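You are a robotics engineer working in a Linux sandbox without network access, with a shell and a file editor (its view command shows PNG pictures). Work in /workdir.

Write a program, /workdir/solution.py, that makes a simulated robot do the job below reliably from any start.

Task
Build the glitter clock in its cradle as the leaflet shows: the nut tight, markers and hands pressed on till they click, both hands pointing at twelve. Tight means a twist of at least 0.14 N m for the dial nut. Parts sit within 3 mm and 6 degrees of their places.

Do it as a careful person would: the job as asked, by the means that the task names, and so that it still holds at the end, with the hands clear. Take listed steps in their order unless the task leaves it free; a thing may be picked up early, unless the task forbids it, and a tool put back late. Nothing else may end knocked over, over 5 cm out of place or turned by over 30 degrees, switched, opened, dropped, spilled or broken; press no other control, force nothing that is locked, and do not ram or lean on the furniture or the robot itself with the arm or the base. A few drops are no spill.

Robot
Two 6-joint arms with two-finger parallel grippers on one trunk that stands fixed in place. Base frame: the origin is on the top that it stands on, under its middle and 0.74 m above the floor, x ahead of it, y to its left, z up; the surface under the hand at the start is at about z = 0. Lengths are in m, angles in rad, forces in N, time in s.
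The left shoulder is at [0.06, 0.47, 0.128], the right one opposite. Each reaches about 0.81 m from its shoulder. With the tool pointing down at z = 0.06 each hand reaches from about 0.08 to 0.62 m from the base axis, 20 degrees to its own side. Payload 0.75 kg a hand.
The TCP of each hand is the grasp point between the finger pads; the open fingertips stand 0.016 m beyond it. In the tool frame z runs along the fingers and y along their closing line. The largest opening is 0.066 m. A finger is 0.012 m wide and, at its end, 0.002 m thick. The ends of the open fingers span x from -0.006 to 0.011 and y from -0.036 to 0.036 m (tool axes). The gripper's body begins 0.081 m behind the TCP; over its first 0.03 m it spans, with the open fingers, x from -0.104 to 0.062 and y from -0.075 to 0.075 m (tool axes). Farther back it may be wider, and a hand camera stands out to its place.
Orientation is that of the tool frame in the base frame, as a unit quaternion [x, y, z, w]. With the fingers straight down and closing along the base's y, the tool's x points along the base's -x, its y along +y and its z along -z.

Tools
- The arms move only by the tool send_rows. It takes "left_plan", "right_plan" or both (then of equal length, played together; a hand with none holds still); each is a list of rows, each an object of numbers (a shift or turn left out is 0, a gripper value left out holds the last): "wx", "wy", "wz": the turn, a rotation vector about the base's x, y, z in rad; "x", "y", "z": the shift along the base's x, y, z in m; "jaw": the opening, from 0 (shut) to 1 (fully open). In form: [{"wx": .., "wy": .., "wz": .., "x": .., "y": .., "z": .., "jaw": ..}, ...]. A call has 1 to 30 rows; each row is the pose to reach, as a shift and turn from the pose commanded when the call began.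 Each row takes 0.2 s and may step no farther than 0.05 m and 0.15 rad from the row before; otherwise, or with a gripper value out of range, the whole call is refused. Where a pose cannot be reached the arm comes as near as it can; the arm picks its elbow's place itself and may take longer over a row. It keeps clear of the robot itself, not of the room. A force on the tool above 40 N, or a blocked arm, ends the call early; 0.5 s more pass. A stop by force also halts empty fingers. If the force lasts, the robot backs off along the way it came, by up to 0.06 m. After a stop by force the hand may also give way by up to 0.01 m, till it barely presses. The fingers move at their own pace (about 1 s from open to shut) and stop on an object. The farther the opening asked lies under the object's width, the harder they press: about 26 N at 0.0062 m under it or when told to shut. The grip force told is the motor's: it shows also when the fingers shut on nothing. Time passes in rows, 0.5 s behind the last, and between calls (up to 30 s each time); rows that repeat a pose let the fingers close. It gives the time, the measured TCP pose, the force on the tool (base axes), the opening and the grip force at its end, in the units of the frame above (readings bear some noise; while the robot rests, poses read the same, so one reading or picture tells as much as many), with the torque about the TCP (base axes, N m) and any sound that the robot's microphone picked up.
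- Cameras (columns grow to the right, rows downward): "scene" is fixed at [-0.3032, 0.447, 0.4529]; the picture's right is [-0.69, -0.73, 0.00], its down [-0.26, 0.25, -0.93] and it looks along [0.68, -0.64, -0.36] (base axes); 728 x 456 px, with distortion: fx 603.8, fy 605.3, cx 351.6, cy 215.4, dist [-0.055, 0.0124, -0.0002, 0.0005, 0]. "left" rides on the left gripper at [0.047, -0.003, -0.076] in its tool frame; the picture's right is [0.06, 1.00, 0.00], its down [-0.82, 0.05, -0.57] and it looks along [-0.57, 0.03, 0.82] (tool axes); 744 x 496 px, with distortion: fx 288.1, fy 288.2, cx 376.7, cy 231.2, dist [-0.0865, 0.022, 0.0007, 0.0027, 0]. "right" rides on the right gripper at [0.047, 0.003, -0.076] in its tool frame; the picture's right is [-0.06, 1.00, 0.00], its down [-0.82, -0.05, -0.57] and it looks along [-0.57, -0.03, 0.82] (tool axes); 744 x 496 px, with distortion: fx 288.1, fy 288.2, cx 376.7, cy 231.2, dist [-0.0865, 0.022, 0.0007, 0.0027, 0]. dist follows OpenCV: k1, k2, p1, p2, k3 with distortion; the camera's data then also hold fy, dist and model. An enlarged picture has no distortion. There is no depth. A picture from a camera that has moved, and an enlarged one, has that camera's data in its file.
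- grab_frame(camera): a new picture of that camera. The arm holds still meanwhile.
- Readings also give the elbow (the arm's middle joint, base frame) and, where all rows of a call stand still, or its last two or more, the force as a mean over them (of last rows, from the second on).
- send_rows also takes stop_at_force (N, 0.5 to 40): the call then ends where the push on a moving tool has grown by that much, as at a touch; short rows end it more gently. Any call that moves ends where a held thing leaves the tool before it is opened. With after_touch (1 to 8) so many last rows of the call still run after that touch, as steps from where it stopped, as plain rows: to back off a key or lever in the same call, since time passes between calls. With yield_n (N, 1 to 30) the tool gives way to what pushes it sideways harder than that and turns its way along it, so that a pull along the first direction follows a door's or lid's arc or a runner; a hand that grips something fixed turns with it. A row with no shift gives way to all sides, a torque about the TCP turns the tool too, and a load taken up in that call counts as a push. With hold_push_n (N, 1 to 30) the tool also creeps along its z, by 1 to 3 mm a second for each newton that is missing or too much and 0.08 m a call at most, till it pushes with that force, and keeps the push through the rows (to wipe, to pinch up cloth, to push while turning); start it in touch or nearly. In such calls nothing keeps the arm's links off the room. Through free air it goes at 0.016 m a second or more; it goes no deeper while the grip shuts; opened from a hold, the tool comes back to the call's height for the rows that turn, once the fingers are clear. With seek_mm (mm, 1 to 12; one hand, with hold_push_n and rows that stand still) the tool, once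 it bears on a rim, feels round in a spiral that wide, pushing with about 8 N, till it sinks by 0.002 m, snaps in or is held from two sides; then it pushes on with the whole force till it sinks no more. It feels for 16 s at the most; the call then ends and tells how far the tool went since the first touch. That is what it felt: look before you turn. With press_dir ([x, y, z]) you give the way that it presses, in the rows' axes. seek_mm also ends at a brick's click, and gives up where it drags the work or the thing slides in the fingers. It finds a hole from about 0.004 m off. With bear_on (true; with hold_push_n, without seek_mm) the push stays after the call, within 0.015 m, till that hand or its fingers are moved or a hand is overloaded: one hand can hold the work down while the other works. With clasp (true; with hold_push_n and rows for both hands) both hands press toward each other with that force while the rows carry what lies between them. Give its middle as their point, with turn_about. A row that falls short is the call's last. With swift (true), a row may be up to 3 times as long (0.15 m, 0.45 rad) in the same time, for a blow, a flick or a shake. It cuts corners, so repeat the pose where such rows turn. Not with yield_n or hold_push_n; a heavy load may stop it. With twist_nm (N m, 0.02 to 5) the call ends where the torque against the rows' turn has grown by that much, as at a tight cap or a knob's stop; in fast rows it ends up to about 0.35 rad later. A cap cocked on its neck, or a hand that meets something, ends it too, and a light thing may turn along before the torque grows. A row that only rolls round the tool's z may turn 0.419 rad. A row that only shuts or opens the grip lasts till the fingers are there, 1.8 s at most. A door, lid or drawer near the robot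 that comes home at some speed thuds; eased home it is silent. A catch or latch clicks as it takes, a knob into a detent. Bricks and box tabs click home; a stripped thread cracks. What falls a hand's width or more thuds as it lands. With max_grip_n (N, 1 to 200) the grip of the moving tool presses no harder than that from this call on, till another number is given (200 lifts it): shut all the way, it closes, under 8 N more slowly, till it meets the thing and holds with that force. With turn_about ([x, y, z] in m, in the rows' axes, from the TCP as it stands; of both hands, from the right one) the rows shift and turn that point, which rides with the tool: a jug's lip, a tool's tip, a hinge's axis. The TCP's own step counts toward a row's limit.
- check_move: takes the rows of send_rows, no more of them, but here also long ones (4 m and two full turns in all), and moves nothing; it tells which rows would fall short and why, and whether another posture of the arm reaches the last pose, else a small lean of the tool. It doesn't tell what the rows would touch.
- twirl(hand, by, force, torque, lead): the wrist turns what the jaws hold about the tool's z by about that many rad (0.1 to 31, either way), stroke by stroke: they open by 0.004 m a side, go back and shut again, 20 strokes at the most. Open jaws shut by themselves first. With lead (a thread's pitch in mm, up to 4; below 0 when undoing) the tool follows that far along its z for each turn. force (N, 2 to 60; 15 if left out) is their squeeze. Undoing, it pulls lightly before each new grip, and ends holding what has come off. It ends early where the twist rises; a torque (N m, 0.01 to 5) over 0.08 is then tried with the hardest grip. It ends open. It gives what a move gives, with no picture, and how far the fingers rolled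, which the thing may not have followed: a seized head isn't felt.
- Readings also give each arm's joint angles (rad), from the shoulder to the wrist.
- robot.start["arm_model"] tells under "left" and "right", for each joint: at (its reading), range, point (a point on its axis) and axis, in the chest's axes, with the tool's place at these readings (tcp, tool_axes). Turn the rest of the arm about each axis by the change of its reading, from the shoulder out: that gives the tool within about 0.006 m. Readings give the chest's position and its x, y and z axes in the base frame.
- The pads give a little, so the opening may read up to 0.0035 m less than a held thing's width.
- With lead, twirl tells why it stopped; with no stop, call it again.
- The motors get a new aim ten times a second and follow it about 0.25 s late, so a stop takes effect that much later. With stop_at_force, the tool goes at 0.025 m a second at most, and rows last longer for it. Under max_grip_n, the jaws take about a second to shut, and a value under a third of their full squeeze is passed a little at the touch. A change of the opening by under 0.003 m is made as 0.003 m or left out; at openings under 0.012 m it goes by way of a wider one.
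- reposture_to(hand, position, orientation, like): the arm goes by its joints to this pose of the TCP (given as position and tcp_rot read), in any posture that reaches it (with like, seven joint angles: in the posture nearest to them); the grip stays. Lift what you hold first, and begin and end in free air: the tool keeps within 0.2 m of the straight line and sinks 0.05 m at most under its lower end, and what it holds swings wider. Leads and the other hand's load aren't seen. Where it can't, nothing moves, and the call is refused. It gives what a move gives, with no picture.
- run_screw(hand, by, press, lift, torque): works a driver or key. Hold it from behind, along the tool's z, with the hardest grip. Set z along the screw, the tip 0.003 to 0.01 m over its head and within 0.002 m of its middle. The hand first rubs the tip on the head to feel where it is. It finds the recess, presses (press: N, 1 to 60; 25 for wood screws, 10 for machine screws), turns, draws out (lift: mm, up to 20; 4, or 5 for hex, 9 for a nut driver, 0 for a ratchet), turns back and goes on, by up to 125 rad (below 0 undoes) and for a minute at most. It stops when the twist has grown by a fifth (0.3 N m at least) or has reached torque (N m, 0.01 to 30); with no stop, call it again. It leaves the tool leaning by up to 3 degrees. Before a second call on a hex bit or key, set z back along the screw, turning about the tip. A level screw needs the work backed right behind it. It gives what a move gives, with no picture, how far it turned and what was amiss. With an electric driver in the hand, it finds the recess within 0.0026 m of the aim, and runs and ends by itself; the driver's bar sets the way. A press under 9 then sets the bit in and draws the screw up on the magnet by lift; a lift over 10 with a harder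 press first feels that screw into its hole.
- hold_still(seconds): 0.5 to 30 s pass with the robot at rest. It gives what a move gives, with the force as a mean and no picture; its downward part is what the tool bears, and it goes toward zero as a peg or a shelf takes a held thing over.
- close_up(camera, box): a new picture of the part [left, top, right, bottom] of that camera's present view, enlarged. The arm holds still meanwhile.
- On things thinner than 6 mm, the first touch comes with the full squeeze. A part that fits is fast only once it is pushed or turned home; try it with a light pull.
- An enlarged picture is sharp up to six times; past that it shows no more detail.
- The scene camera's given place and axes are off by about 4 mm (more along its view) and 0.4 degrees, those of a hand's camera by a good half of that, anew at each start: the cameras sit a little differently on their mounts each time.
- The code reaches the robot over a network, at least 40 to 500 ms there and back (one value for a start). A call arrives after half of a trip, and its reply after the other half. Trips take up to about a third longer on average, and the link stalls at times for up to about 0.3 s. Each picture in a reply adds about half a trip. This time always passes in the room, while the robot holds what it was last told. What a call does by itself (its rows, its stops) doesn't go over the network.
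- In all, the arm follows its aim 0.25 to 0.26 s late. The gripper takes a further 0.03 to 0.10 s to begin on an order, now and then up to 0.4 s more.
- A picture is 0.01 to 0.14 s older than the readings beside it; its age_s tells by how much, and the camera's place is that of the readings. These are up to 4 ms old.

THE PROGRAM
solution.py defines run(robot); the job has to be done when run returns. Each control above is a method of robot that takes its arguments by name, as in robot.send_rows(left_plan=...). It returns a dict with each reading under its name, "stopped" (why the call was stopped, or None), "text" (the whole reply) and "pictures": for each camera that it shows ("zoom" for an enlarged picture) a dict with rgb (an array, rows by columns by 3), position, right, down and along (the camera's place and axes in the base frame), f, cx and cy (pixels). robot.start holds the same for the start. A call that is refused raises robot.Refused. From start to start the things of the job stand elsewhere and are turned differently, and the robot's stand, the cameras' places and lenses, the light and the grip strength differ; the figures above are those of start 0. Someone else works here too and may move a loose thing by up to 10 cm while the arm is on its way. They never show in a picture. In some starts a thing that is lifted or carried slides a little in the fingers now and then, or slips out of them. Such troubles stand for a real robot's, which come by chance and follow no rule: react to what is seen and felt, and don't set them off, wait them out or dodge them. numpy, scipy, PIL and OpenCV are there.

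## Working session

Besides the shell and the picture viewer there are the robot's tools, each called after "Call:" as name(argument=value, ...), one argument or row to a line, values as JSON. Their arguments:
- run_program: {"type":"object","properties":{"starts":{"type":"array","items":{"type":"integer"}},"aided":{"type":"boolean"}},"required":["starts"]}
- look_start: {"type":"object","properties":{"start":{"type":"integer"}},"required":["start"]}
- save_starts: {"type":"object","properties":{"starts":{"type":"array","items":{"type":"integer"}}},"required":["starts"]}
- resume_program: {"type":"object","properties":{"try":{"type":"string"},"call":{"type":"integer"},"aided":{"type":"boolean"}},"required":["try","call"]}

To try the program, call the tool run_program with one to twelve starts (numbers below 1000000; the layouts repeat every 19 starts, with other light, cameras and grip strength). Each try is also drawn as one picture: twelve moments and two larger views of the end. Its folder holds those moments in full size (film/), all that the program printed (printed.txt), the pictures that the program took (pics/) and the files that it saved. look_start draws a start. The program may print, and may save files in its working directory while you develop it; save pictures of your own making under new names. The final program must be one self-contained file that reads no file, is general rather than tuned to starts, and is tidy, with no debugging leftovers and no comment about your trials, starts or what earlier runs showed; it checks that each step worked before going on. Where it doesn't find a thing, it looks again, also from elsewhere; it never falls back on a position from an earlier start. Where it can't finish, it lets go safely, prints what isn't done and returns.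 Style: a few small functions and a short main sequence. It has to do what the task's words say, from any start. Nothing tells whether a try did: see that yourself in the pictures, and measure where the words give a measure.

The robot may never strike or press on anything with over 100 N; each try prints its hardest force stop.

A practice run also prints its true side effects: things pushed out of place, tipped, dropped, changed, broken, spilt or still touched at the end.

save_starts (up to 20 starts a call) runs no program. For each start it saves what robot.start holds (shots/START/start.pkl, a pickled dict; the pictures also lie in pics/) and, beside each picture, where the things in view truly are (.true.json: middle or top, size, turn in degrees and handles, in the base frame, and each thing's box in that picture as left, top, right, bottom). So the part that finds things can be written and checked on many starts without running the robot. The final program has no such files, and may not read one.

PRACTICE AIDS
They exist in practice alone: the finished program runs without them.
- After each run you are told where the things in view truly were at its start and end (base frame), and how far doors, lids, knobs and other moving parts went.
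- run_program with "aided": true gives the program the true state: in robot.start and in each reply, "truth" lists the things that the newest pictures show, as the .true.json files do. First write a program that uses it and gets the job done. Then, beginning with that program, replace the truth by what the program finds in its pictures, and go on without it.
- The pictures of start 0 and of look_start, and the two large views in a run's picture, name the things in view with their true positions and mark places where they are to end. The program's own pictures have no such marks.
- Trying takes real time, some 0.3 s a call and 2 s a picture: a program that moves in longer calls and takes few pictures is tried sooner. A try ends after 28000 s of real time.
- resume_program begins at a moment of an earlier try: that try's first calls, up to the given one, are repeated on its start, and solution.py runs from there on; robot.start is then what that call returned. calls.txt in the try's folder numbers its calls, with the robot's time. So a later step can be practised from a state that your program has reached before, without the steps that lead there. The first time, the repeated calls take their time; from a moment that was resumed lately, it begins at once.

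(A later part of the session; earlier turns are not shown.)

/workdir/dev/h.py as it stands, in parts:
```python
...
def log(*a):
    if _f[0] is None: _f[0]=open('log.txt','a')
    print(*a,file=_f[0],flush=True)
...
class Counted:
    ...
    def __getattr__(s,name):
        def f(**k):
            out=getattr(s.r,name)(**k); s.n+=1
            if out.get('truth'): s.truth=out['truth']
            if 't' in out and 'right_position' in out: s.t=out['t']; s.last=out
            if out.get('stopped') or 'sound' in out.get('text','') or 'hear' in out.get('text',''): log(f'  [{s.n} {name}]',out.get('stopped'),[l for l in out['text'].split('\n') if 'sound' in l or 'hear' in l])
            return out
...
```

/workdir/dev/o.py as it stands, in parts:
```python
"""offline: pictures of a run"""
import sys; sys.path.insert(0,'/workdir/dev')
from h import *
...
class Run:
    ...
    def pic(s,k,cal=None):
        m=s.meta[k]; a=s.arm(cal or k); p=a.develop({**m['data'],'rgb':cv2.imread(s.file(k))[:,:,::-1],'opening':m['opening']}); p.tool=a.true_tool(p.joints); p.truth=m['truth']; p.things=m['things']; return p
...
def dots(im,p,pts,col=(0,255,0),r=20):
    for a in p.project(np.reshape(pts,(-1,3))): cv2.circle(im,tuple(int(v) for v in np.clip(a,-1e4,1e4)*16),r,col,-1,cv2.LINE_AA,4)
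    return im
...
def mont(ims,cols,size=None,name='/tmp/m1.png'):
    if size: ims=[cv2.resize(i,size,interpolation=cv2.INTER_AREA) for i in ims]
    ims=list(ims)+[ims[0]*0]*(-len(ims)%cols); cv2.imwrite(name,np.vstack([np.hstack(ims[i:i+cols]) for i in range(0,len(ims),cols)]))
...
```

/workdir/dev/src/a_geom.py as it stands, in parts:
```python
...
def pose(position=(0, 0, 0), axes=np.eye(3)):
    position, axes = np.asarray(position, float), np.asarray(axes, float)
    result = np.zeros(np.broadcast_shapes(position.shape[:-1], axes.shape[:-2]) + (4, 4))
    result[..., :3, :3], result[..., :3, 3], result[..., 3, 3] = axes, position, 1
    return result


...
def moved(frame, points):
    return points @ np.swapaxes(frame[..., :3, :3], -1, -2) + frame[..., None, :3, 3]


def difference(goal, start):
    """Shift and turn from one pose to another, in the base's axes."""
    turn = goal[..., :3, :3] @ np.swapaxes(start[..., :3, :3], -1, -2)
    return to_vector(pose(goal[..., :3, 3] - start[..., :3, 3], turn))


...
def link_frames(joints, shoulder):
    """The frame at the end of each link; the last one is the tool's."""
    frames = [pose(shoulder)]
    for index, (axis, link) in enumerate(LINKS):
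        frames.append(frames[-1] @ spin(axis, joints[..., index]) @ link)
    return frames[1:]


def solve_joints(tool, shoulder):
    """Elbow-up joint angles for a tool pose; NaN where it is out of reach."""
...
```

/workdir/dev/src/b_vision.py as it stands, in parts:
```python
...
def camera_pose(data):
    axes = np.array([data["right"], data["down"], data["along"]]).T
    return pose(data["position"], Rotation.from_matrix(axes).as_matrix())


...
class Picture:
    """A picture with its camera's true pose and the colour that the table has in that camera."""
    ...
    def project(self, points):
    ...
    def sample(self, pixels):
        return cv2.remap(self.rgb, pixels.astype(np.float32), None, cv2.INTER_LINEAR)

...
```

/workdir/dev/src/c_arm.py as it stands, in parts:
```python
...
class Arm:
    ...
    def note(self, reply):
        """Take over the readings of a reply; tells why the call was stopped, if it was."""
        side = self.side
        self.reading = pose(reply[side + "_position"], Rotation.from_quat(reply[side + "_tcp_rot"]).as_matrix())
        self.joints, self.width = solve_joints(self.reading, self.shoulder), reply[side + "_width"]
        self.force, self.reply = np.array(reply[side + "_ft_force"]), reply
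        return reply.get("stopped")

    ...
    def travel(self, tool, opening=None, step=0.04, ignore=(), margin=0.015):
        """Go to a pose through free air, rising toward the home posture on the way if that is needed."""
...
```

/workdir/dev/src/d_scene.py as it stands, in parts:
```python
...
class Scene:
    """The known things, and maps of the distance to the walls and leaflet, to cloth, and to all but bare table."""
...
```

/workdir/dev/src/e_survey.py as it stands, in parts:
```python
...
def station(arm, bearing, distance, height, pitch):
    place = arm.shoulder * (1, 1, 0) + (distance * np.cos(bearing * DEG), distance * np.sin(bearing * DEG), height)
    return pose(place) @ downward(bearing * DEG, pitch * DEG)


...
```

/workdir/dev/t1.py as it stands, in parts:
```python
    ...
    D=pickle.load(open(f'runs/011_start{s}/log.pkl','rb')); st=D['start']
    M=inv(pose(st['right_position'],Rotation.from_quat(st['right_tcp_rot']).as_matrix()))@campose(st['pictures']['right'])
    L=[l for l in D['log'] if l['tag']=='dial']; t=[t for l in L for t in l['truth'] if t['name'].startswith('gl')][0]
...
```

View /tmp/m1.png

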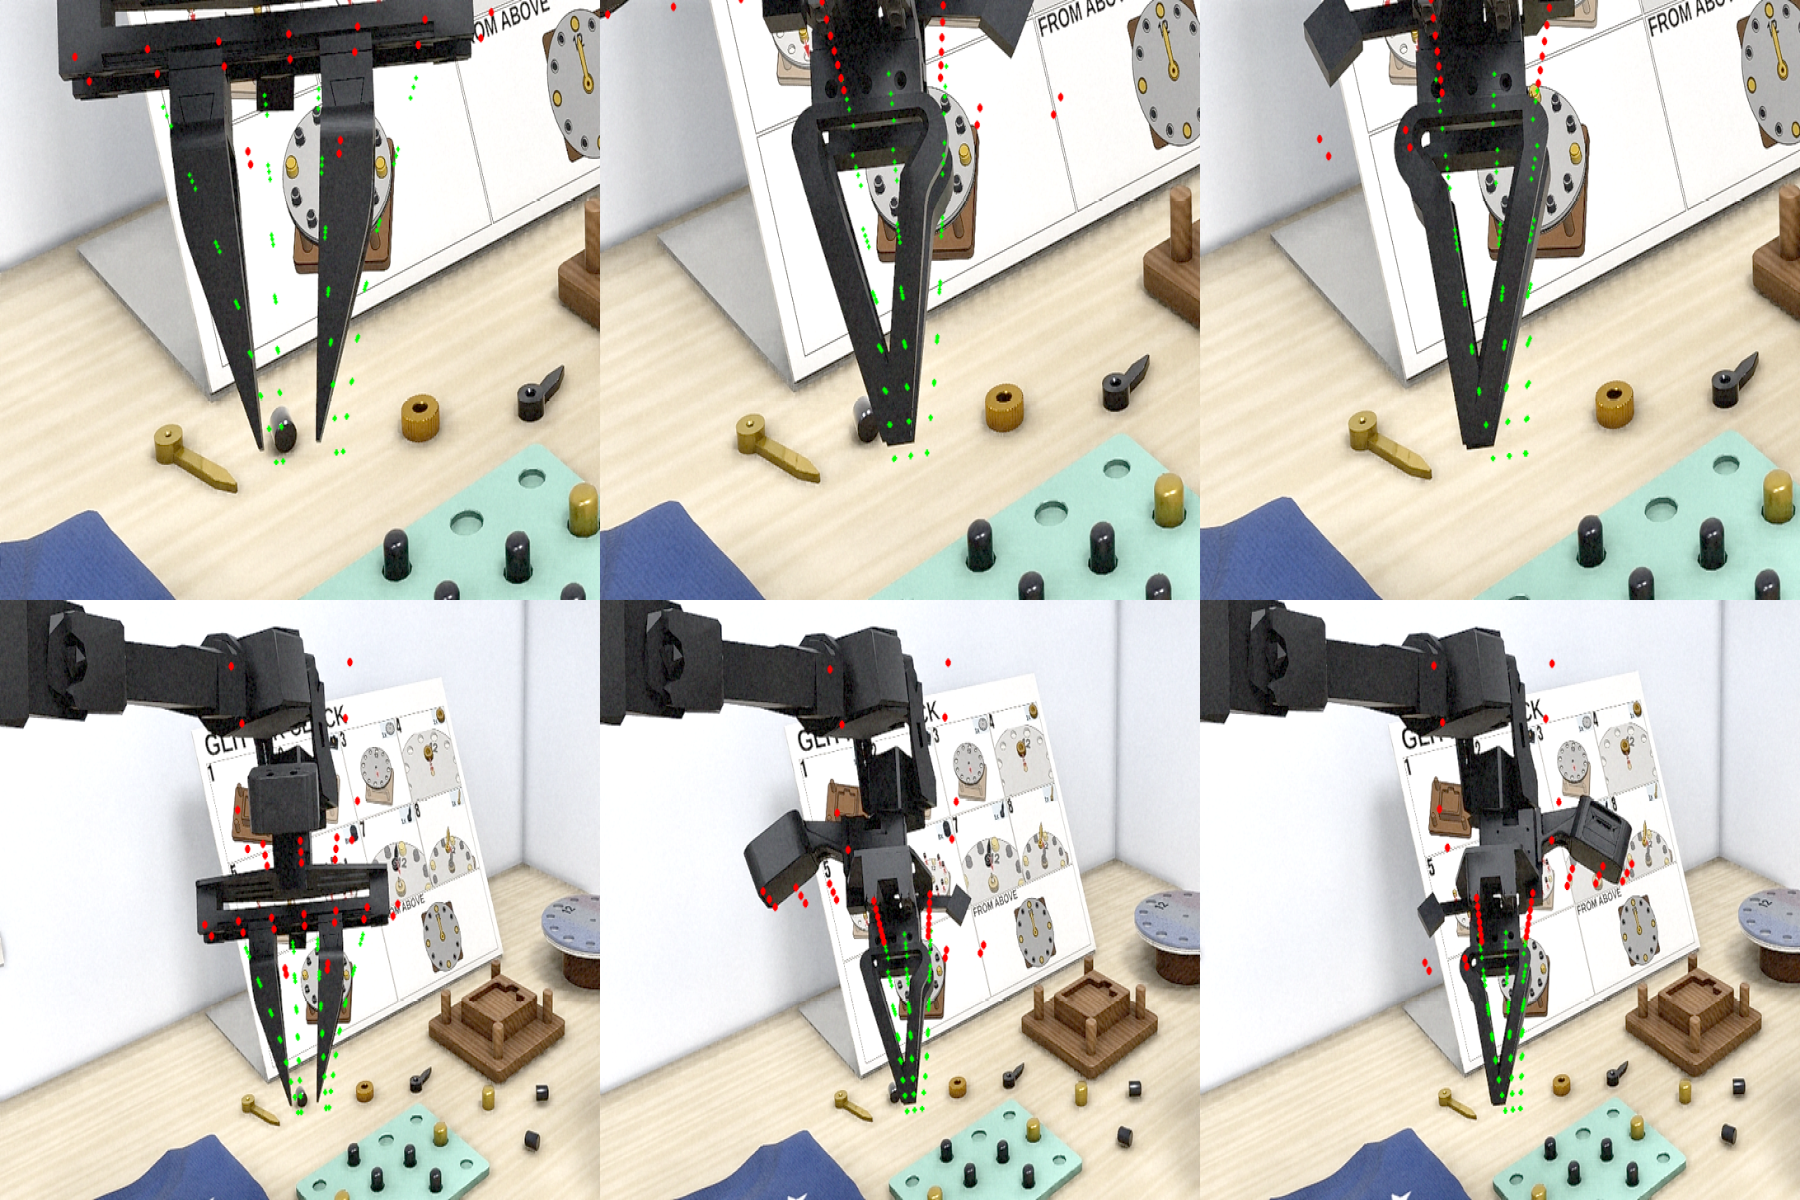

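```bash
cd /workdir; tail -1 runs/015_start0/log.txt; cat > /tmp/a.py <<'E'
import sys; sys.path.insert(0,'/workdir/dev')
from o import *
out=pickle.load(open('/workdir/runs/014_start0/side.pkl','rb')); ims=[]
for i,ax,off in((0,1,(-.0072,-.003)),(2,0,(.003,-.003)),(4,0,(-.009,-.002))):
    T,w,d=out[i]; p=Picture(d,camera_pose(d)); p.rgb=d['rgb'].astype(np.float32)
    u,z=np.meshgrid(np.arange(-50,50,1/6)*MM,np.arange(-90,25,1/6)*MM); P=np.zeros(u.shape+(3,)); 
    tip=0
    P[...,ax]=u; P[...,2]=z+off[1]
    sgn=np.sign(T[:3,ax]@p.camera[:3,0]); P[...,ax]+= {0:-.0072,2:-.003,4:-.009}[i]*sgn
    im=np.clip(p.sample(p.project(moved(T,P)))[:,:,::-1]**.6*11,0,255).astype(np.uint8).copy()
    for g in range(-50,50,10): im[::3,(g+50)*6]=(0,0,255) if g==0 else (0,200,0); cv2.putText(im,str(g),((g+50)*6,680),0,.4,(255,0,0))
    for g in range(-90,25,10): im[(g+90)*6,::3]=(0,0,255) if g==0 else (0,200,0); cv2.putText(im,str(g),(0,(g+90)*6+10),0,.4,(255,0,0))
    ims.append(im)
mont(ims,3)
D=pickle.load(open('/workdir/runs/015_start0/id.pkl','rb')); sh=np.array([.06,-.47,.128]); q0=D[0][0]
for c,n,rest,r in D[:56]+D[-25:]:
    q=solve_joints(pose(r['right_position'],Rotation.from_quat(r['right_tcp_rot']).as_matrix()),sh); F=link_frames(q,sh); f=np.array(r.get('right_mean force',r['right_ft_force']))
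    tau=[F[j][:3,LINKS[j][0]]@(np.cross(F[-1][:3,3]-(F[j-1][:3,3] if j else sh),f)+r['right_torque']) for j in range(6)]
    print(f"{r['t']:6.1f}",np.round((c-q0)*1e3).astype(int),np.round((c-q)*1e3,1),np.round(tau,2))
E
python3 /tmp/a.py
```

```text
real 87.77587461471558 479.9
 120.3 [0 0 0 0 0 0] [0. 0. 0. 0. 0. 0.] [0.04 0.13 1.34 0.07 0.94 0.06]
 121.6 [ 50  50 -50  50  50  50] [ 2.   4.2 -8.7  3.4  3.  -0.4] [ 0.19  0.79  2.96 -0.03  1.48  0.31]
 122.5 [ 50  50 -50  50  50  50] [-0.8  3.9 -6.9  3.3  1.6 -3.3] [-0.15  0.74  2.88 -0.18  1.48  0.45]
 123.5 [ 50  50 -50  50  50  50] [-1.   3.3 -5.8  3.3  1.  -3.4] [-0.06  0.5   2.57 -0.15  1.39  0.41]
 124.5 [ 50  50 -50  50  50  50] [-1.1  2.8 -4.4  3.3  0.2 -3.6] [-0.06  0.5   2.37 -0.17  1.29  0.4 ]
 125.9 [ 50  50 -50  50  50  50] [-1.2  2.6 -4.   4.3  1.8 -3.9] [-0.05  0.49  2.24 -0.09  1.21  0.33]
 127.7 [ 50  50 -50  50  50  50] [-1.5  1.9 -2.3  4.3  0.8 -4.3] [-0.14  0.28  1.76 -0.12  0.97  0.31]
 130.5 [ 50  50 -50  50  50  50] [-0.7  0.9 -0.4  1.5 -0.9 -2.7] [-0.02  0.23  1.52 -0.04  0.87  0.21]
 135.3 [ 50  50 -50  50  50  50] [-1.1 -0.2  1.4  1.5 -1.6 -3.2] [-0.09  0.06  1.13 -0.1   0.68  0.23]
 136.5 [0 0 0 0 0 0] [ -4.6 -33.4  14.3  -5.  -12.2  -9.6] [ 0.33 -0.07 -2.75  0.25 -1.72 -0.51]
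 137.5 [0 0 0 0 0 0] [ -4.8 -33.2  13.6  -3.1 -12.7  -9.7] [ 0.16 -0.26 -3.08  0.13 -1.87 -0.41]
 138.5 [0 0 0 0 0 0] [ -4.4 -33.   14.   -3.1 -13.4  -9.3] [ 0.14 -0.   -2.57  0.13 -1.61 -0.37]
 139.4 [0 0 0 0 0 0] [ -4.4 -32.6  13.4  -3.1 -13.2  -9.3] [ 0.01  0.04 -2.23  0.07 -1.44 -0.28]
 140.8 [0 0 0 0 0 0] [ -4.  -32.   13.1  -3.1 -13.4  -8.9] [ 0.07  0.15 -2.01  0.11 -1.34 -0.31]
 142.6 [0 0 0 0 0 0] [ -4.5 -30.3  11.2  -2.2 -11.4 -10.3] [ 0.13  0.22 -1.72  0.11 -1.22 -0.29]
 145.4 [0 0 0 0 0 0] [ -4.1 -29.6  11.3  -2.2 -12.2  -9.9] [ 0.12  0.22 -1.58  0.11 -1.12 -0.28]
 150.2 [0 0 0 0 0 0] [ -4.3 -27.7  10.1  -1.3 -11.2 -10.3] [ 0.04  0.26 -1.26  0.07 -0.94 -0.2 ]
 151.4 [ 12  12 -12  12  12  12] [  2.  -14.9  -2.9   1.3   1.    1.1] [ 0.06  0.68  1.26 -0.07  0.36  0.11]
 152.4 [ 12  12 -12  12  12  12] [  0.4 -14.9  -2.1   1.3   0.3  -0.5] [-0.03  1.01  1.44 -0.13  0.31  0.15]
 153.4 [ 12  12 -12  12  12  12] [  0.7 -14.6  -1.4   1.3  -0.6  -0.2] [-0.05  0.86  1.3  -0.11  0.29  0.15]
 154.4 [ 12  12 -12  12  12  12] [  0.4 -14.9  -0.4   1.3  -1.4  -0.5] [-0.01  0.69  0.96 -0.09  0.15  0.1 ]
 155.8 [ 12  12 -12  12  12  12] [  0.4 -15.2   0.6   1.3  -2.2  -0.5] [-0.07  0.65  0.92 -0.07  0.16  0.1 ]
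 157.6 [ 12  12 -12  12  12  12] [ -0.6 -14.9   1.4   2.2  -1.4  -1.8] [-0.09  0.56  0.74 -0.11  0.12  0.12]
 160.4 [ 12  12 -12  12  12  12] [  0.1 -14.7   2.2   0.4  -1.5  -0.5] [-0.02  0.49  0.64 -0.09  0.1   0.09]
 165.2 [ 12  12 -12  12  12  12] [ -0.2 -14.7   3.9   0.4  -3.2  -0.9] [-0.04  0.35  0.36 -0.1   0.03  0.09]
 166.4 [ 30  30 -30  30  30  30] [ 1.5  3.8 -6.5  0.9  1.7 -2.7] [-0.01  0.98  3.15 -0.11  1.49  0.36]
 167.4 [ 30  30 -30  30  30  30] [ 0.3  4.2 -6.3  1.9  2.8 -4.1] [-0.08  0.78  2.98 -0.09  1.52  0.35]
 168.4 [ 30  30 -30  30  30  30] [ 0.2  2.6 -4.2  1.9  2.3 -4.3] [-0.13  0.52  2.59 -0.09  1.37  0.33]
 169.3 [ 30  30 -30  30  30  30] [ 0.   2.1 -2.8  1.9  1.5 -4.5] [-0.2   0.55  2.36 -0.21  1.22  0.43]
 170.7 [ 30  30 -30  30  30  30] [-0.6  2.6 -3.2  2.8  3.  -6. ] [-0.14  0.46  2.11 -0.16  1.07  0.34]
 172.5 [ 30  30 -30  30  30  30] [-0.1  3.1 -2.7  1.   3.1 -5. ] [-0.09  0.34  1.92 -0.14  1.07  0.32]
 175.3 [ 30  30 -30  30  30  30] [-0.4  2.2 -1.2  1.   2.5 -5.3] [-0.14  0.11  1.4  -0.12  0.82  0.26]
 180.1 [ 30  30 -30  30  30  30] [-1.1  1.2 -0.2  1.   2.5 -6. ] [-0.08 -0.    1.08 -0.1   0.69  0.21]
 181.5 [ 20  20 -20  20  20  20] [-4.7 -8.3  8.5 -0.3 -4.3 -5.5] [-0.19 -0.92 -1.94 -0.04 -0.71 -0.08]
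 182.5 [ 20  20 -20  20  20  20] [-4.5 -8.5  7.1 -0.3 -2.7 -5.3] [ 0.05 -0.78 -2.04  0.05 -0.83 -0.19]
 183.5 [ 20  20 -20  20  20  20] [ -4.4 -10.4   8.5  -1.3  -4.   -4.9] [ 0.16 -0.74 -1.83  0.08 -0.74 -0.21]
 184.5 [ 20  20 -20  20  20  20] [ -4.4 -10.    7.7  -1.3  -3.5  -5. ] [ 0.25 -0.69 -1.69  0.07 -0.66 -0.19]
 185.9 [ 20  20 -20  20  20  20] [-3.9 -9.5  6.3 -1.3 -2.7 -6.3] [ 0.07 -0.59 -1.25  0.06 -0.45 -0.13]
 187.6 [ 20  20 -20  20  20  20] [-3.7 -9.5  5.5 -1.3 -2.  -6.1] [ 0.12 -0.37 -0.86  0.09 -0.32 -0.14]
 190.4 [ 20  20 -20  20  20  20] [ -3.4 -10.    5.5  -0.4  -4.1  -6.1] [ 0.06 -0.23 -0.56  0.04 -0.19 -0.07]
 195.2 [ 20  20 -20  20  20  20] [-3.  -9.6  4.7 -0.4 -3.6 -5.7] [ 0.04 -0.15 -0.39  0.06 -0.15 -0.08]
 196.8 [ 16  16 -16  16  16  16] [ -1.  -14.    9.5  -4.2  -8.1  -3.7] [ 0.24 -0.21 -0.71  0.16 -0.4  -0.23]
 198.4 [ 12  12 -12  12  12  12] [ -4.8 -17.3  10.9  -1.6  -6.7  -7.3] [ 0.01 -0.45 -1.83  0.06 -0.99 -0.21]
 200.0 [ 8  8 -8  8  8  8] [ -3.9 -19.8  13.2  -4.6  -8.8 -10.5] [ 0.14 -0.5  -1.99  0.16 -1.02 -0.32]
 201.6 [ 4  4 -4  4  4  4] [ -2.7 -24.7  10.1  -3.7  -4.7  -2.6] [ 0.19 -0.31 -2.7   0.16 -1.53 -0.38]
 203.2 [0 0 0 0 0 0] [  1.  -27.9  12.6  -7.5  -8.    1.1] [ 0.21 -0.18 -2.55  0.1  -1.61 -0.33]
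 204.8 [-4 -4  4 -4 -4 -4] [ -2.2 -30.9  14.2  -4.9 -11.4  -2. ] [ 0.17 -0.34 -2.96  0.11 -1.71 -0.36]
 206.4 [-8 -8  8 -8 -8 -8] [ -3.5 -29.3  11.2  -2.3  -5.9  -7.2] [ 0.21 -0.22 -3.04  0.11 -1.81 -0.35]
 208.0 [-12 -12  12 -12 -12 -12] [ -2.5 -32.2  13.7  -6.2  -9.4  -6.3] [ 0.17 -0.26 -2.76  0.14 -1.65 -0.35]
 209.6 [-16 -16  16 -16 -16 -16] [ -2.9 -30.1  10.9  -3.6  -4.5  -2.3] [ 0.13 -0.15 -2.82  0.1  -1.75 -0.31]
 211.2 [-20 -20  20 -20 -20 -20] [ -2.2 -33.   15.2  -7.6  -9.8  -1.6] [ 0.21  0.16 -2.23  0.13 -1.66 -0.34]
 212.7 [-24 -24  24 -24 -24 -24] [ -0.2 -31.4  16.   -6.   -9.6  -3.1] [ 0.17 -0.18 -2.93  0.11 -1.8  -0.32]
 214.3 [-28 -28  28 -28 -28 -28] [  1.8 -34.3  18.2 -10.  -12.7  -1.1] [ 0.37 -0.16 -2.93  0.22 -1.8  -0.42]
 215.9 [-32 -32  32 -32 -32 -32] [  0.3 -32.5  15.1  -5.8  -7.8   3. ] [ 0.21 -0.15 -2.57  0.12 -1.74 -0.31]
 217.5 [-36 -36  36 -36 -36 -36] [ -2.2 -27.2   9.2  -4.3  -4.8  -3.2] [ 0.22 -0.1  -2.91  0.12 -1.81 -0.31]
 218.7 [-41 -23  40 -41 -29 -30] [ -2.7 -14.2  11.7  -3.8  -3.8   4.4] [ 0.37 -0.42 -1.36  0.2  -0.84 -0.3 ]
 381.4 [-439 -614  399   21  211 -142] [-13.5 -18.4  16.6   0.4  -6.4 -14.9] [ 0.09 -0.24 -2.44  0.02 -1.52 -0.04]
 382.8 [-439 -614  399   21  211 -142] [-13.6 -17.4  14.9   0.4  -5.7 -15. ] [ 0.23 -0.18 -2.3   0.11 -1.45 -0.14]
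 385.6 [-439 -614  399   21  211 -142] [-13.9 -17.5  13.6   0.1  -6.3 -15.3] [ 0.09 -0.1  -1.93 -0.   -1.28 -0.02]
 391.6 [-439 -614  399   21  211 -142] [-11.1 -14.1  11.3   0.1  -7.4 -14.4] [ 0.07  0.09 -1.42  0.06 -1.   -0.08]
 397.6 [-439 -614  399   21  211 -142] [ -8.5 -12.2   9.6  -1.9  -7.3 -13.6] [ 0.11  0.17 -1.03  0.07 -0.84 -0.08]
 402.0 [   7  499 -696   21  194 -142] [ 3.8  1.2 -2.4 -4.6 -9.8  1.7] [-0.06  1.3   3.6  -0.01  2.7   0.01]
 403.4 [   7  499 -696   21  194 -142] [ 4.1  2.  -3.1 -5.7 -7.3  2.1] [-0.17  1.36  3.65 -0.1   2.73  0.09]
 406.2 [   7  499 -696   21  194 -142] [ 3.4 -4.1  5.  -5.7 -9.4  1.4] [-0.14  1.23  3.43 -0.08  2.39  0.08]
 412.2 [   7  499 -696   21  194 -142] [ 2.2 -3.6  5.1 -4.2 -6.3 -1.8] [-0.19  1.01  2.87 -0.07  2.03  0.07]
 418.2 [   7  499 -696   21  194 -142] [ 2.1 -6.8 10.  -5.  -9.8 -1.9] [-0.05  0.34  1.64 -0.04  1.27  0.05]
 422.6 [ 366  -64  150   21  -90 -142] [  5.4 -28.7  12.4  -2.1  -8.6  -0. ] [-0.09 -0.13 -2.79  0.04 -1.64 -0.03]
 424.0 [ 366  -64  150   21  -90 -142] [  5.3 -27.6  11.   -2.1  -8.3  -0.2] [-0.22 -0.16 -2.76 -0.06 -1.64  0.06]
 426.8 [ 366  -64  150   21  -90 -142] [  4.6 -27.3   9.5  -2.1  -7.2  -0.9] [-0.13  0.08 -2.28 -0.06 -1.46  0.05]
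 432.8 [ 366  -64  150   21  -90 -142] [  3.5 -24.    6.5  -0.9  -5.7  -1.3] [-0.12  0.23 -1.67 -0.05 -1.14  0.06]
 438.8 [ 366  -64  150   21  -90 -142] [  2.5 -21.2   4.6   0.2  -5.1  -2.7] [-0.09  0.28 -1.22  0.01 -0.91 -0.01]
 443.2 [-381  150 -242   21   89 -142] [ 3.5 -2.9 -2.7 -5.6 -1.5  2.3] [-0.02  0.92  3.1   0.06  1.89 -0.06]
 444.6 [-381  150 -242   21   89 -142] [ 3.5 -3.8 -0.7 -5.6 -2.6  2.4] [-0.02  0.22  1.57  0.05  1.1  -0.05]
 447.4 [-381  150 -242   21   89 -142] [ 2.4 -4.2  0.2 -3.2 -1.5  0.8] [ 0.01  0.31  1.47  0.05  1.01 -0.05]
 453.4 [-381  150 -242   21   89 -142] [ 2.3 -6.3  4.  -3.2 -3.2  0.7] [-0.06 -0.01  0.92  0.02  0.71 -0.02]
 459.4 [-381  150 -242   21   89 -142] [ 2.  -5.8  2.9 -2.8 -0.6  0.4] [-0.08 -0.09  0.6  -0.02  0.48  0.02]
 463.8 [  -7   17  -24   21    3 -142] [  5.8 -30.8   8.9  -5.3  -6.3   1.4] [-0.14 -0.29 -3.15 -0.15 -1.87  0.15]
 465.1 [  -7   17  -24   21    3 -142] [  5.4 -29.9   7.7  -5.3  -6.    1.1] [-0.12 -0.16 -2.84 -0.12 -1.72  0.12]
 467.9 [  -7   17  -24   21    3 -142] [  4.7 -28.4   6.1  -5.3  -5.9   0.3] [-0.08  0.06 -2.32 -0.08 -1.5   0.07]
 473.9 [  -7   17  -24   21    3 -142] [  3.6 -25.6   3.7  -4.5  -4.5   1.6] [-0.12  0.24 -1.7  -0.08 -1.22  0.08]
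 479.9 [  -7   17  -24   21    3 -142] [  3.6 -22.2   1.6  -5.6  -3.2   1.9] [-0.02  0.35 -1.16 -0.04 -0.9   0.04]
```

View /tmp/m1.png

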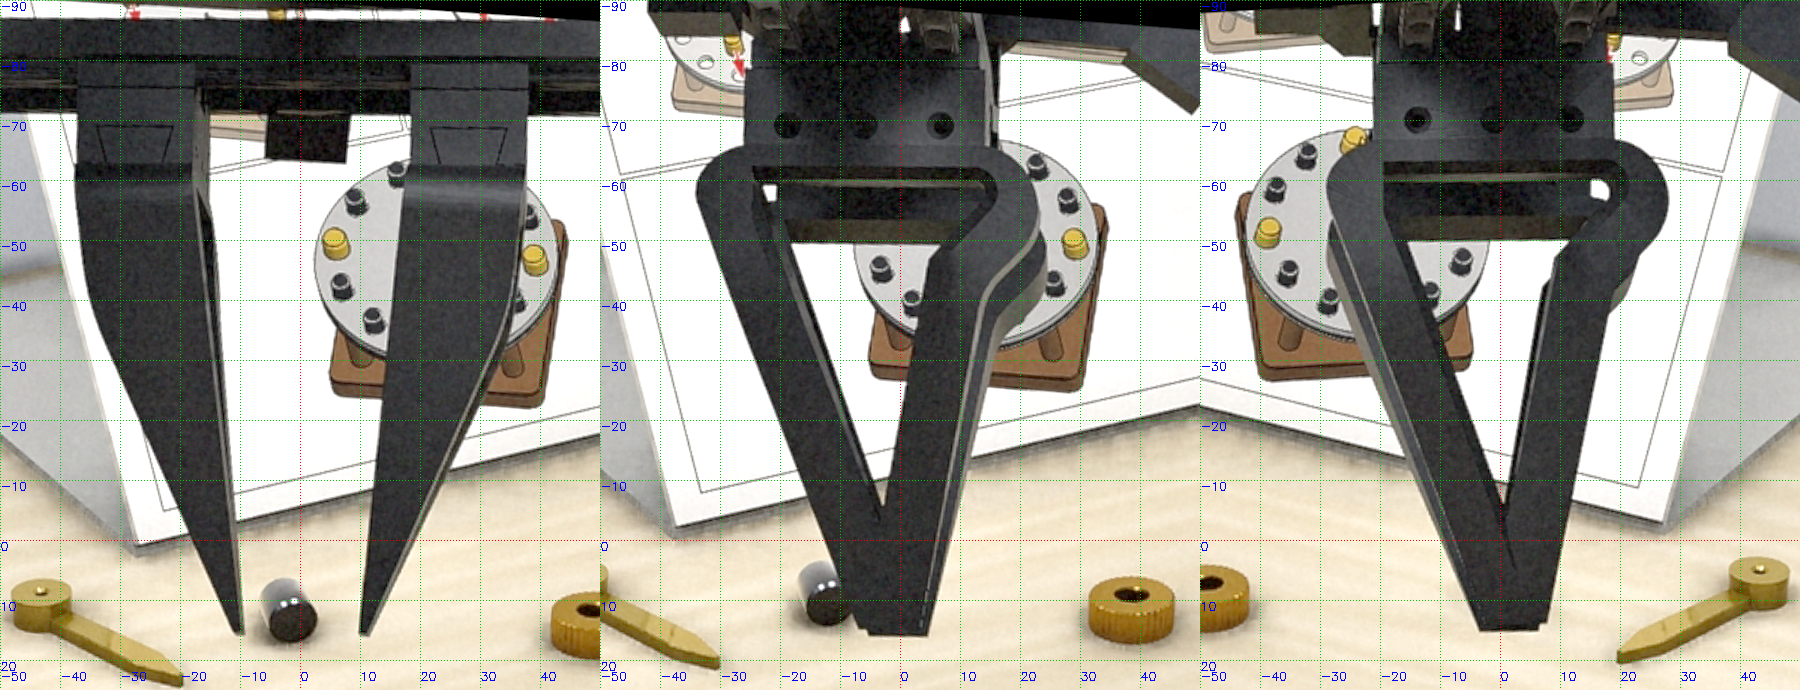

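```bash
cd /workdir; cat > /tmp/a.py <<'E'
import sys; sys.path.insert(0,'/workdir/dev')
from o import *
D=pickle.load(open('/workdir/runs/015_start0/id.pkl','rb')); sh=np.array([.06,-.47,.128])
C=np.array([d[0] for d in D]); T=np.array([d[3]['t'] for d in D])
Q=np.array([solve_joints(pose(r['right_position'],Rotation.from_quat(r['right_tcp_rot']).as_matrix()),sh) for _,_,_,r in D])
J=np.array([r['right_joint angles'] for _,_,_,r in D])[:,[0,1,3,4,5,6]]-[0,0,np.pi/2,0,0,0]
print('J-Q',(J-Q).mean(0)*1e3,(J-Q).std(0)*1e3)
print('FK(J)-pos',(link_frames(J,sh)[-1][:,:3,3]-link_frames(Q,sh)[-1][:,:3,3]).std(0)*1e3)
for i in range(41,56): print(np.round((C[i]-J[i])*1e3,1),np.round((J[i]-J[i-1])*1e3))
N=len(D)-25
def step(q,c,T,p):
    d,tc,tf=p[:3]
    for k in range(int(round(T/.1))):
        e=c-q; q=q+np.clip(e,-d,d)*.1/tc+(e-np.clip(e,-d,d))*(1-np.exp(-.1/tf))
    return q
res=[]
for j in range(6):
    def f(p): return np.array([step(J[i-1,j],C[i,j]+p[3]+p[4]*(C[i,1]-C[0,1])+p[5]*(C[i,2]-C[0,2]),T[i]-T[i-1]-.4,p)-J[i,j] for i in range(1,N)])
    r=least_squares(f,[[.003,.016,.01,.003,.006,.004][j],10,.15,[0,.015,0,0,0,0][j],0,0],bounds=([0,.5,.02,-1,-1,-1],[1,500,2,1,1,1]),x_scale=[.001,3,.05,.001,.01,.01]); print(j,r.x*[1e3,1,1,1e3,1,1],r.fun.std()*1e3); res.append(r.fun)
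res=np.array(res).T; print('cart',(link_frames(J[1:N]+res,sh)[-1][:,:3,3]-link_frames(J[1:N],sh)[-1][:,:3,3]).std(0)*1e3); print(np.round(np.corrcoef(res.T),2))
r=Run('014'); ims=[]
for k in(2,3):
    p=r.pic(k); im=np.clip(p.data['rgb'][:,:,::-1].astype(float)**.6*11,0,255).astype(np.uint8).copy(); w=r.meta[k]['opening']
    for s in(-1,1):
        dots(im,p,moved(p.tool,np.array([(x*MM,s*w/2,.016) for x in range(-6,13,2)])),r=24); dots(im,p,moved(p.tool,np.array([(0,s*w/2,.016)])),(0,0,255),r=30)
    ims.append(im)
mont(ims,2,(900,700))
E
python3 /tmp/a.py
```

```text
J-Q [-0.0657  0.2787 -0.4953  0.1531  0.8845 -0.8492] [0.7712 0.888  1.0468 1.0406 1.1263 1.0998]
FK(J)-pos [0.2377 0.2527 0.3163]
[ -0.  -12.9   8.   -5.4  -6.8  -2.7] [-7.  0.  0.  0.  0. -5.]
[ -4.  -16.9  12.   -2.4  -7.8  -4.7] [ 0.  0.  0. -7. -3. -2.]
[ -3.  -20.9  14.   -6.4 -11.8  -6.7] [-5.  0.  2.  0.  0. -2.]
[ -3.  -24.9  10.   -1.4  -4.8  -3.7] [ -4.   0.   8.  -9. -11.  -7.]
[ -0.  -26.9  14.   -5.4  -8.8   1.3] [-7. -2.  0.  0.  0. -9.]
[ -3.  -30.9  14.   -4.4 -11.8  -2.7] [-1.  0.  4. -5. -1.  0.]
[ -3.  -29.9  11.   -3.4  -6.8  -6.7] [-4. -5.  7. -5. -9.  0.]
[ -2.  -31.9  15.   -5.4 -10.8  -5.7] [-5. -2.  0. -2.  0. -5.]
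[ -2.  -30.9  12.   -4.4  -5.8  -0.7] [-4. -5.  7. -5. -9. -9.]
[ -1.  -32.9  14.   -8.4  -9.8   0.3] [-5. -2.  2.  0.  0. -5.]
[ -0.  -29.9  15.   -5.4  -8.8  -1.7] [-5. -7.  3. -7. -5. -2.]
[  1.  -33.9  17.   -9.4 -12.8  -0.7] [-5.  0.  2.  0.  0. -5.]
[ -1.  -32.9  16.   -4.4  -9.8   2.3] [-2. -5.  5. -9. -7. -7.]
[ -1.  -26.9  10.   -5.4  -2.8  -1.7] [ -4. -10.  10.  -3. -11.   0.]
[ -3.  -14.3  11.5  -3.7  -4.7   4.8] [-3.  0.  2. -7.  9.  0.]
0 [ 2.2137 15.0506  0.2729  0.8054  0.0042 -0.0161] 1.568701963681929
1 [18.237  58.4678  0.3162 13.628   0.0612  0.0025] 1.1423334746363345
2 [11.2501  9.8342  0.1702 -3.0172 -0.0004  0.028 ] 1.6163863720496254
3 [  2.4078 500.       0.1702   1.5275  -0.0342   0.0192] 1.7829754851802035
4 [ 3.5273 17.4405  0.3386  5.3319 -0.004   0.0309] 2.8343845996699812
5 [  2.4761 212.1645   0.168    2.0829   0.0159   0.0031] 2.7329200865395644
cart [0.5659 0.5019 0.5448]
[[ 1.   -0.07  0.17 -0.38  0.04  0.62]
 [-0.07  1.   -0.25  0.08  0.18 -0.11]
 [ 0.17 -0.25  1.   -0.06 -0.51  0.09]
 [-0.38  0.08 -0.06  1.   -0.06 -0.38]
 [ 0.04  0.18 -0.51 -0.06  1.    0.15]
 [ 0.62 -0.11  0.09 -0.38  0.15  1.  ]]
```

View /tmp/m1.png

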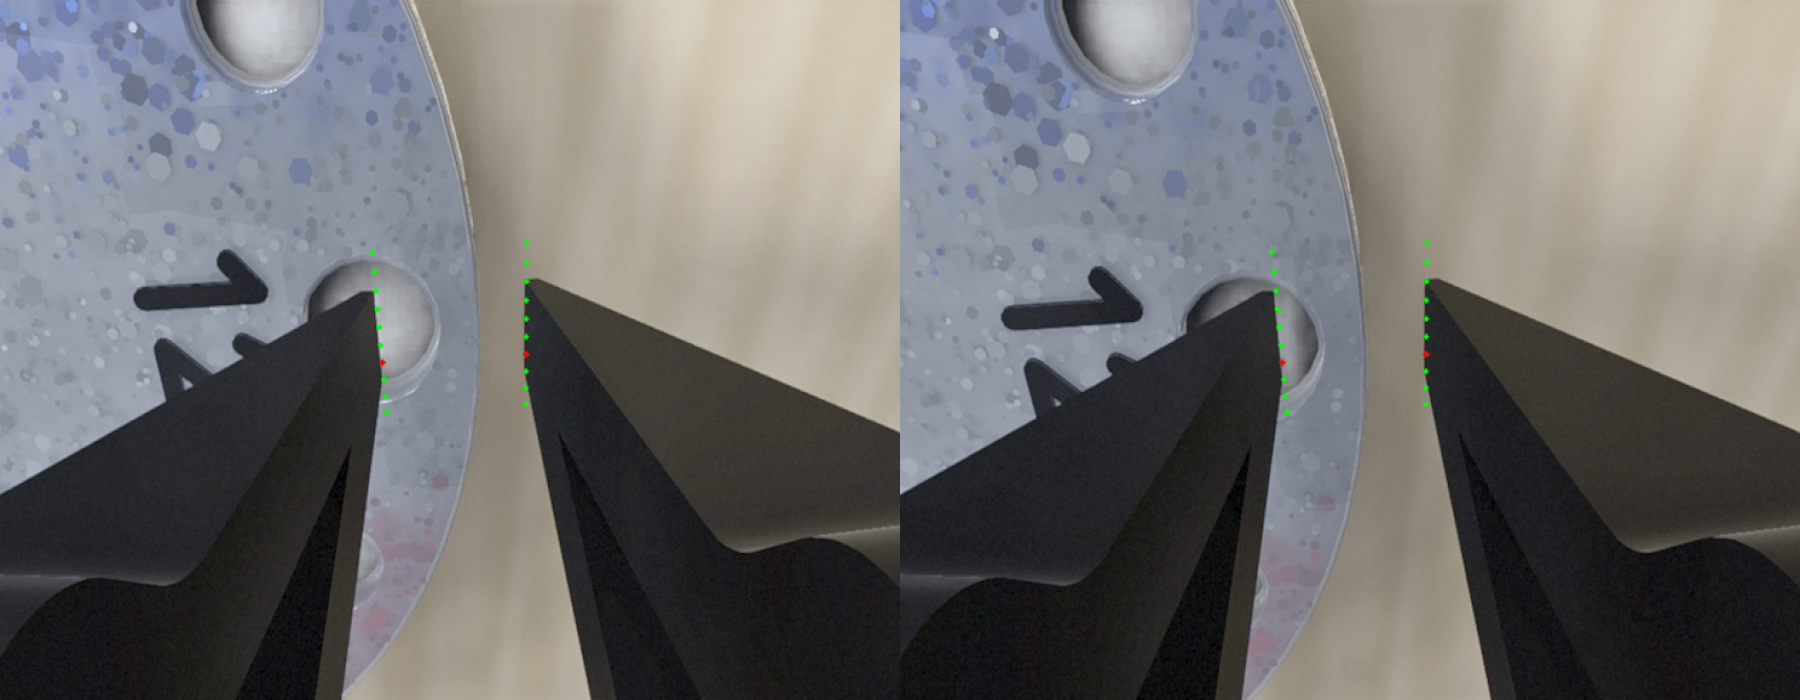

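```bash
cd /workdir; cat > solution.py <<'E'
import sys; sys.path.insert(0,'/workdir/dev')
from h import *
from e_survey import *
def run(robot):
    robot=Counted(robot); scene=Scene(); L,R=Arm(robot,'left',scene),Arm(robot,'right',scene)
    sg=np.array([1,1,-1,1,1,1.])
    for A,Ps in((L,[(-60,.5,.15,0),(-5,.26,.25,0)]),(R,[(45,.28,.15,0),(45,.42,.15,0),(60,.56,.15,10)])):
        for P in Ps:
            A.travel(station(A,*P)); cmd=A.joints.copy(); q0=cmd.copy(); E=[]
            for s in(1,-1,1,-1,1):
                q=q0+s*.03*sg; F=link_frames(np.vstack([np.linspace(cmd,q,4)]+[q]*3),A.shoulder)[-1]
                A.note(robot.send_rows(**{A.side+'_plan':[dict(zip(ROW_KEYS,v)) for v in difference(F[1:],F[0]).tolist()]})); cmd=q; E.append((q-A.joints)*sg)
            E=np.array(E); log(A.side,P,np.round((E[2::2].mean(0)-E[1::2].mean(0))/2*1e3,1))
E
```

```text
(no output)
```

Call:
run_program(
  starts=[0,101,202,303],
  aided=true,
)

```text
start 0: the program ran to its end; ended at 65 s after 30 calls; force stops 0; side effects: none; picture: runs/016_start0/film.png
truly, at the start (base frame, m): clock cradle middle [0.404, -0.241, 0.021], turned -178.0 degrees; clock movement middle [0.113, -0.256, 0.024], turned -76.0 degrees; glitter clock dial middle [0.408, -0.453, 0.05], turned -84.0 degrees; dial nut middle [0.437, -0.04, 0.005], turned -122.0 degrees; small hour marker middle [0.192, 0.111, 0.007], turned 105.0 degrees; small hour marker middle [0.308, 0.034, 0.012], turned -90.0 degrees; large hour marker middle [0.308, 0.079, 0.012], turned -90.0 degrees; small hour marker middle [0.353, 0.034, 0.012], turned -90.0 degrees; small hour marker middle [0.263, -0.011, 0.012], turned -90.0 degrees; large hour marker middle [0.308, -0.056,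 0.012], turned -90.0 degrees; small hour marker middle [0.236, -0.134, 0.007], turned 20.0 degrees; small hour marker middle [0.308, -0.011, 0.012], turned -90.0 degrees; large hour marker middle [0.317, -0.142, 0.008], turned 90.0 degrees; small hour marker middle [0.482, 0.025, 0.007], turned -17.0 degrees; small hour marker middle [0.278, -0.198, 0.007], turned -131.0 degrees; large hour marker middle [0.113, -0.051, 0.008], turned 40.0 degrees
truly, at the end (base frame, m): clock cradle middle [0.404, -0.241, 0.021], turned -178.0 degrees; clock movement middle [0.113, -0.256, 0.024], turned -76.0 degrees; glitter clock dial middle [0.408, -0.453, 0.05], turned -84.0 degrees; dial nut middle [0.437, -0.04, 0.005], turned -122.0 degrees; small hour marker middle [0.192, 0.111, 0.007], turned 105.0 degrees; small hour marker middle [0.308, 0.034, 0.012], turned -90.0 degrees; large hour marker middle [0.308, 0.079, 0.012], turned -90.0 degrees; small hour marker middle [0.353, 0.034, 0.012], turned -90.0 degrees; small hour marker middle [0.263, -0.011, 0.012], turned -90.0 degrees; large hour marker middle [0.308, -0.056, 0.012], turned -90.0 degrees; small hour marker middle [0.236, -0.134, 0.007], turned 20.0 degrees; small hour marker middle [0.308, -0.011, 0.012], turned -90.0 degrees; large hour marker middle [0.317, -0.142, 0.008], turned 90.0 degrees; small hour marker middle [0.482, 0.025, 0.007], turned -17.0 degrees; small hour marker middle [0.278, -0.198, 0.007], turned -131.0 degrees; large hour marker middle [0.113, -0.051, 0.008], turned 40.0 degrees

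start 101: the program ran to its end; ended at 64 s after 30 calls; force stops 0; side effects: none; picture: runs/016_start101/film.png
truly, at the start (base frame, m): clock cradle middle [0.268, -0.194, 0.021], turned -90.0 degrees; clock movement middle [0.171, -0.347, 0.024], turned -84.0 degrees; glitter clock dial middle [0.332, -0.414, 0.05], turned -89.0 degrees; dial nut middle [0.376, -0.106, 0.005], turned 87.0 degrees; small hour marker middle [0.168, 0.054, 0.012], turned -85.0 degrees; small hour marker middle [0.217, 0.013, 0.012], turned -85.0 degrees; large hour marker middle [0.213, 0.058, 0.012], turned -85.0 degrees; small hour marker middle [0.262, 0.017, 0.012], turned -85.0 degrees; small hour marker middle [0.176, -0.036, 0.012], turned -85.0 degrees; large hour marker middle [0.225, -0.076, 0.012], turned -85.0 degrees; small hour marker middle [0.132, -0.153, 0.007], turned 132.0 degrees; small hour marker middle [0.221, -0.032, 0.012], turned -85.0 degrees; large hour marker middle [0.266, -0.027, 0.012], turned -85.0 degrees; small hour marker middle [0.258, 0.062, 0.012], turned -85.0 degrees; small hour marker middle [0.145, -0.203, 0.007], turned 43.0 degrees; large hour marker middle [0.172, 0.009, 0.012], turned -85.0 degrees
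truly, at the end (base frame, m): clock cradle middle [0.268, -0.194, 0.021], turned -90.0 degrees; clock movement middle [0.171, -0.347, 0.024], turned -84.0 degrees; glitter clock dial middle [0.332, -0.414, 0.05], turned -89.0 degrees; dial nut middle [0.376, -0.106, 0.005], turned 87.0 degrees; small hour marker middle [0.168, 0.054, 0.012], turned -85.0 degrees; small hour marker middle [0.217, 0.013, 0.012], turned -85.0 degrees; large hour marker middle [0.213, 0.058, 0.012], turned -85.0 degrees; small hour marker middle [0.262, 0.017, 0.012], turned -85.0 degrees; small hour marker middle [0.176, -0.036, 0.012], turned -85.0 degrees; large hour marker middle [0.225, -0.076, 0.012], turned -85.0 degrees; small hour marker middle [0.132, -0.153, 0.007], turned 132.0 degrees; small hour marker middle [0.221, -0.032, 0.012], turned -85.0 degrees; large hour marker middle [0.266, -0.027, 0.012], turned -85.0 degrees; small hour marker middle [0.258, 0.062, 0.012], turned -85.0 degrees; small hour marker middle [0.145, -0.203, 0.007], turned 43.0 degrees; large hour marker middle [0.172, 0.009, 0.012], turned -85.0 degrees

start 202: the program ran to its end; ended at 74 s after 30 calls; force stops 0; side effects: none; picture: runs/016_start202/film.png
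truly, at the start (base frame, m): clock cradle middle [0.396, -0.348, 0.021], turned -127.0 degrees; clock movement middle [0.22, -0.295, 0.024], turned 81.0 degrees; glitter clock dial middle [0.296, -0.554, 0.05], turned -103.0 degrees; dial nut middle [0.467, -0.178, 0.005], turned 59.0 degrees; small hour marker middle [0.081, -0.098, 0.007], turned 46.0 degrees; small hour marker middle [0.308, -0.066, 0.012], turned -90.0 degrees; large hour marker middle [0.308, -0.021, 0.012], turned -90.0 degrees; small hour marker middle [0.353, -0.066, 0.012], turned -90.0 degrees; small hour marker middle [0.194, -0.181, 0.007], turned -83.0 degrees; large hour marker middle [0.308, -0.156, 0.012], turned -90.0 degrees; small hour marker middle [0.118, -0.218, 0.007], turned 91.0 degrees; small hour marker middle [0.308, -0.111, 0.012], turned -90.0 degrees; large hour marker middle [0.353, -0.111, 0.012], turned -90.0 degrees; small hour marker middle [0.353, -0.021, 0.012], turned -90.0 degrees; small hour marker middle [0.414, -0.213, 0.007], turned -129.0 degrees; large hour marker middle [0.263, -0.066, 0.012], turned -90.0 degrees
truly, at the end (base frame, m): clock cradle middle [0.396, -0.348, 0.021], turned -127.0 degrees; clock movement middle [0.22, -0.295, 0.024], turned 81.0 degrees; glitter clock dial middle [0.296, -0.554, 0.05], turned -103.0 degrees; small hour marker middle [0.081, -0.098, 0.007], turned 46.0 degrees; small hour marker middle [0.308, -0.066, 0.012], turned -90.0 degrees; large hour marker middle [0.308, -0.021, 0.012], turned -90.0 degrees; small hour marker middle [0.353, -0.066, 0.012], turned -90.0 degrees; small hour marker middle [0.194, -0.181, 0.007], turned -83.0 degrees; large hour marker middle [0.308, -0.156, 0.012], turned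 -90.0 degrees; small hour marker middle [0.118, -0.218, 0.007], turned 91.0 degrees; small hour marker middle [0.308, -0.111, 0.012], turned -90.0 degrees; large hour marker middle [0.353, -0.111, 0.012], turned -90.0 degrees; small hour marker middle [0.353, -0.021, 0.012], turned -90.0 degrees; small hour marker middle [0.414, -0.213, 0.007], turned -129.0 degrees; large hour marker middle [0.263, -0.066, 0.012], turned -90.0 degrees; hour hand middle [0.429, -0.1, 0.004], turned 175.0 degrees

start 303: the program ran to its end; ended at 61 s after 30 calls; force stops 0; side effects: none; picture: runs/016_start303/film.png
truly, at the start (base frame, m): clock cradle middle [0.39, -0.257, 0.021], turned -74.0 degrees; clock movement middle [0.156, -0.353, 0.024], turned 97.0 degrees; glitter clock dial middle [0.431, -0.447, 0.05], turned -81.0 degrees; dial nut middle [0.467, -0.129, 0.005], turned -136.0 degrees; small hour marker middle [0.104, -0.009, 0.007], turned 64.0 degrees; small hour marker middle [0.308, 0.034, 0.012], turned -90.0 degrees; large hour marker middle [0.308, 0.079, 0.012], turned -90.0 degrees; small hour marker middle [0.353, 0.034, 0.012], turned -90.0 degrees; small hour marker middle [0.194, 0.032, 0.007], turned -151.0 degrees; large hour marker middle [0.308, -0.056, 0.012], turned -90.0 degrees; small hour marker middle [0.295, -0.133, 0.007], turned -96.0 degrees; small hour marker middle [0.308, -0.011, 0.012], turned -90.0 degrees; large hour marker middle [0.353, -0.011, 0.012], turned -90.0 degrees; small hour marker middle [0.416, 0.054, 0.007], turned -25.0 degrees; small hour marker middle [0.441, -0.063, 0.007], turned 144.0 degrees; large hour marker middle [0.152, -0.064, 0.008], turned 35.0 degrees
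truly, at the end (base frame, m): clock cradle middle [0.39, -0.257, 0.021], turned -74.0 degrees; clock movement middle [0.156, -0.353, 0.024], turned 97.0 degrees; glitter clock dial middle [0.431, -0.447, 0.05], turned -81.0 degrees; dial nut middle [0.467, -0.129, 0.005], turned -136.0 degrees; small hour marker middle [0.104, -0.009, 0.007], turned 64.0 degrees; small hour marker middle [0.308, 0.034, 0.012], turned -90.0 degrees; large hour marker middle [0.308, 0.079, 0.012], turned -90.0 degrees; small hour marker middle [0.353, 0.034, 0.012], turned -90.0 degrees; small hour marker middle [0.194, 0.032, 0.007], turned -151.0 degrees; large hour marker middle [0.308, -0.056, 0.012], turned -90.0 degrees; small hour marker middle [0.295, -0.133, 0.007], turned -96.0 degrees; small hour marker middle [0.308, -0.011, 0.012], turned -90.0 degrees; large hour marker middle [0.353, -0.011, 0.012], turned -90.0 degrees; small hour marker middle [0.416, 0.054, 0.007], turned -25.0 degrees; small hour marker middle [0.441, -0.063, 0.007], turned 144.0 degrees; large hour marker middle [0.152, -0.064, 0.008], turned 35.0 degrees
```

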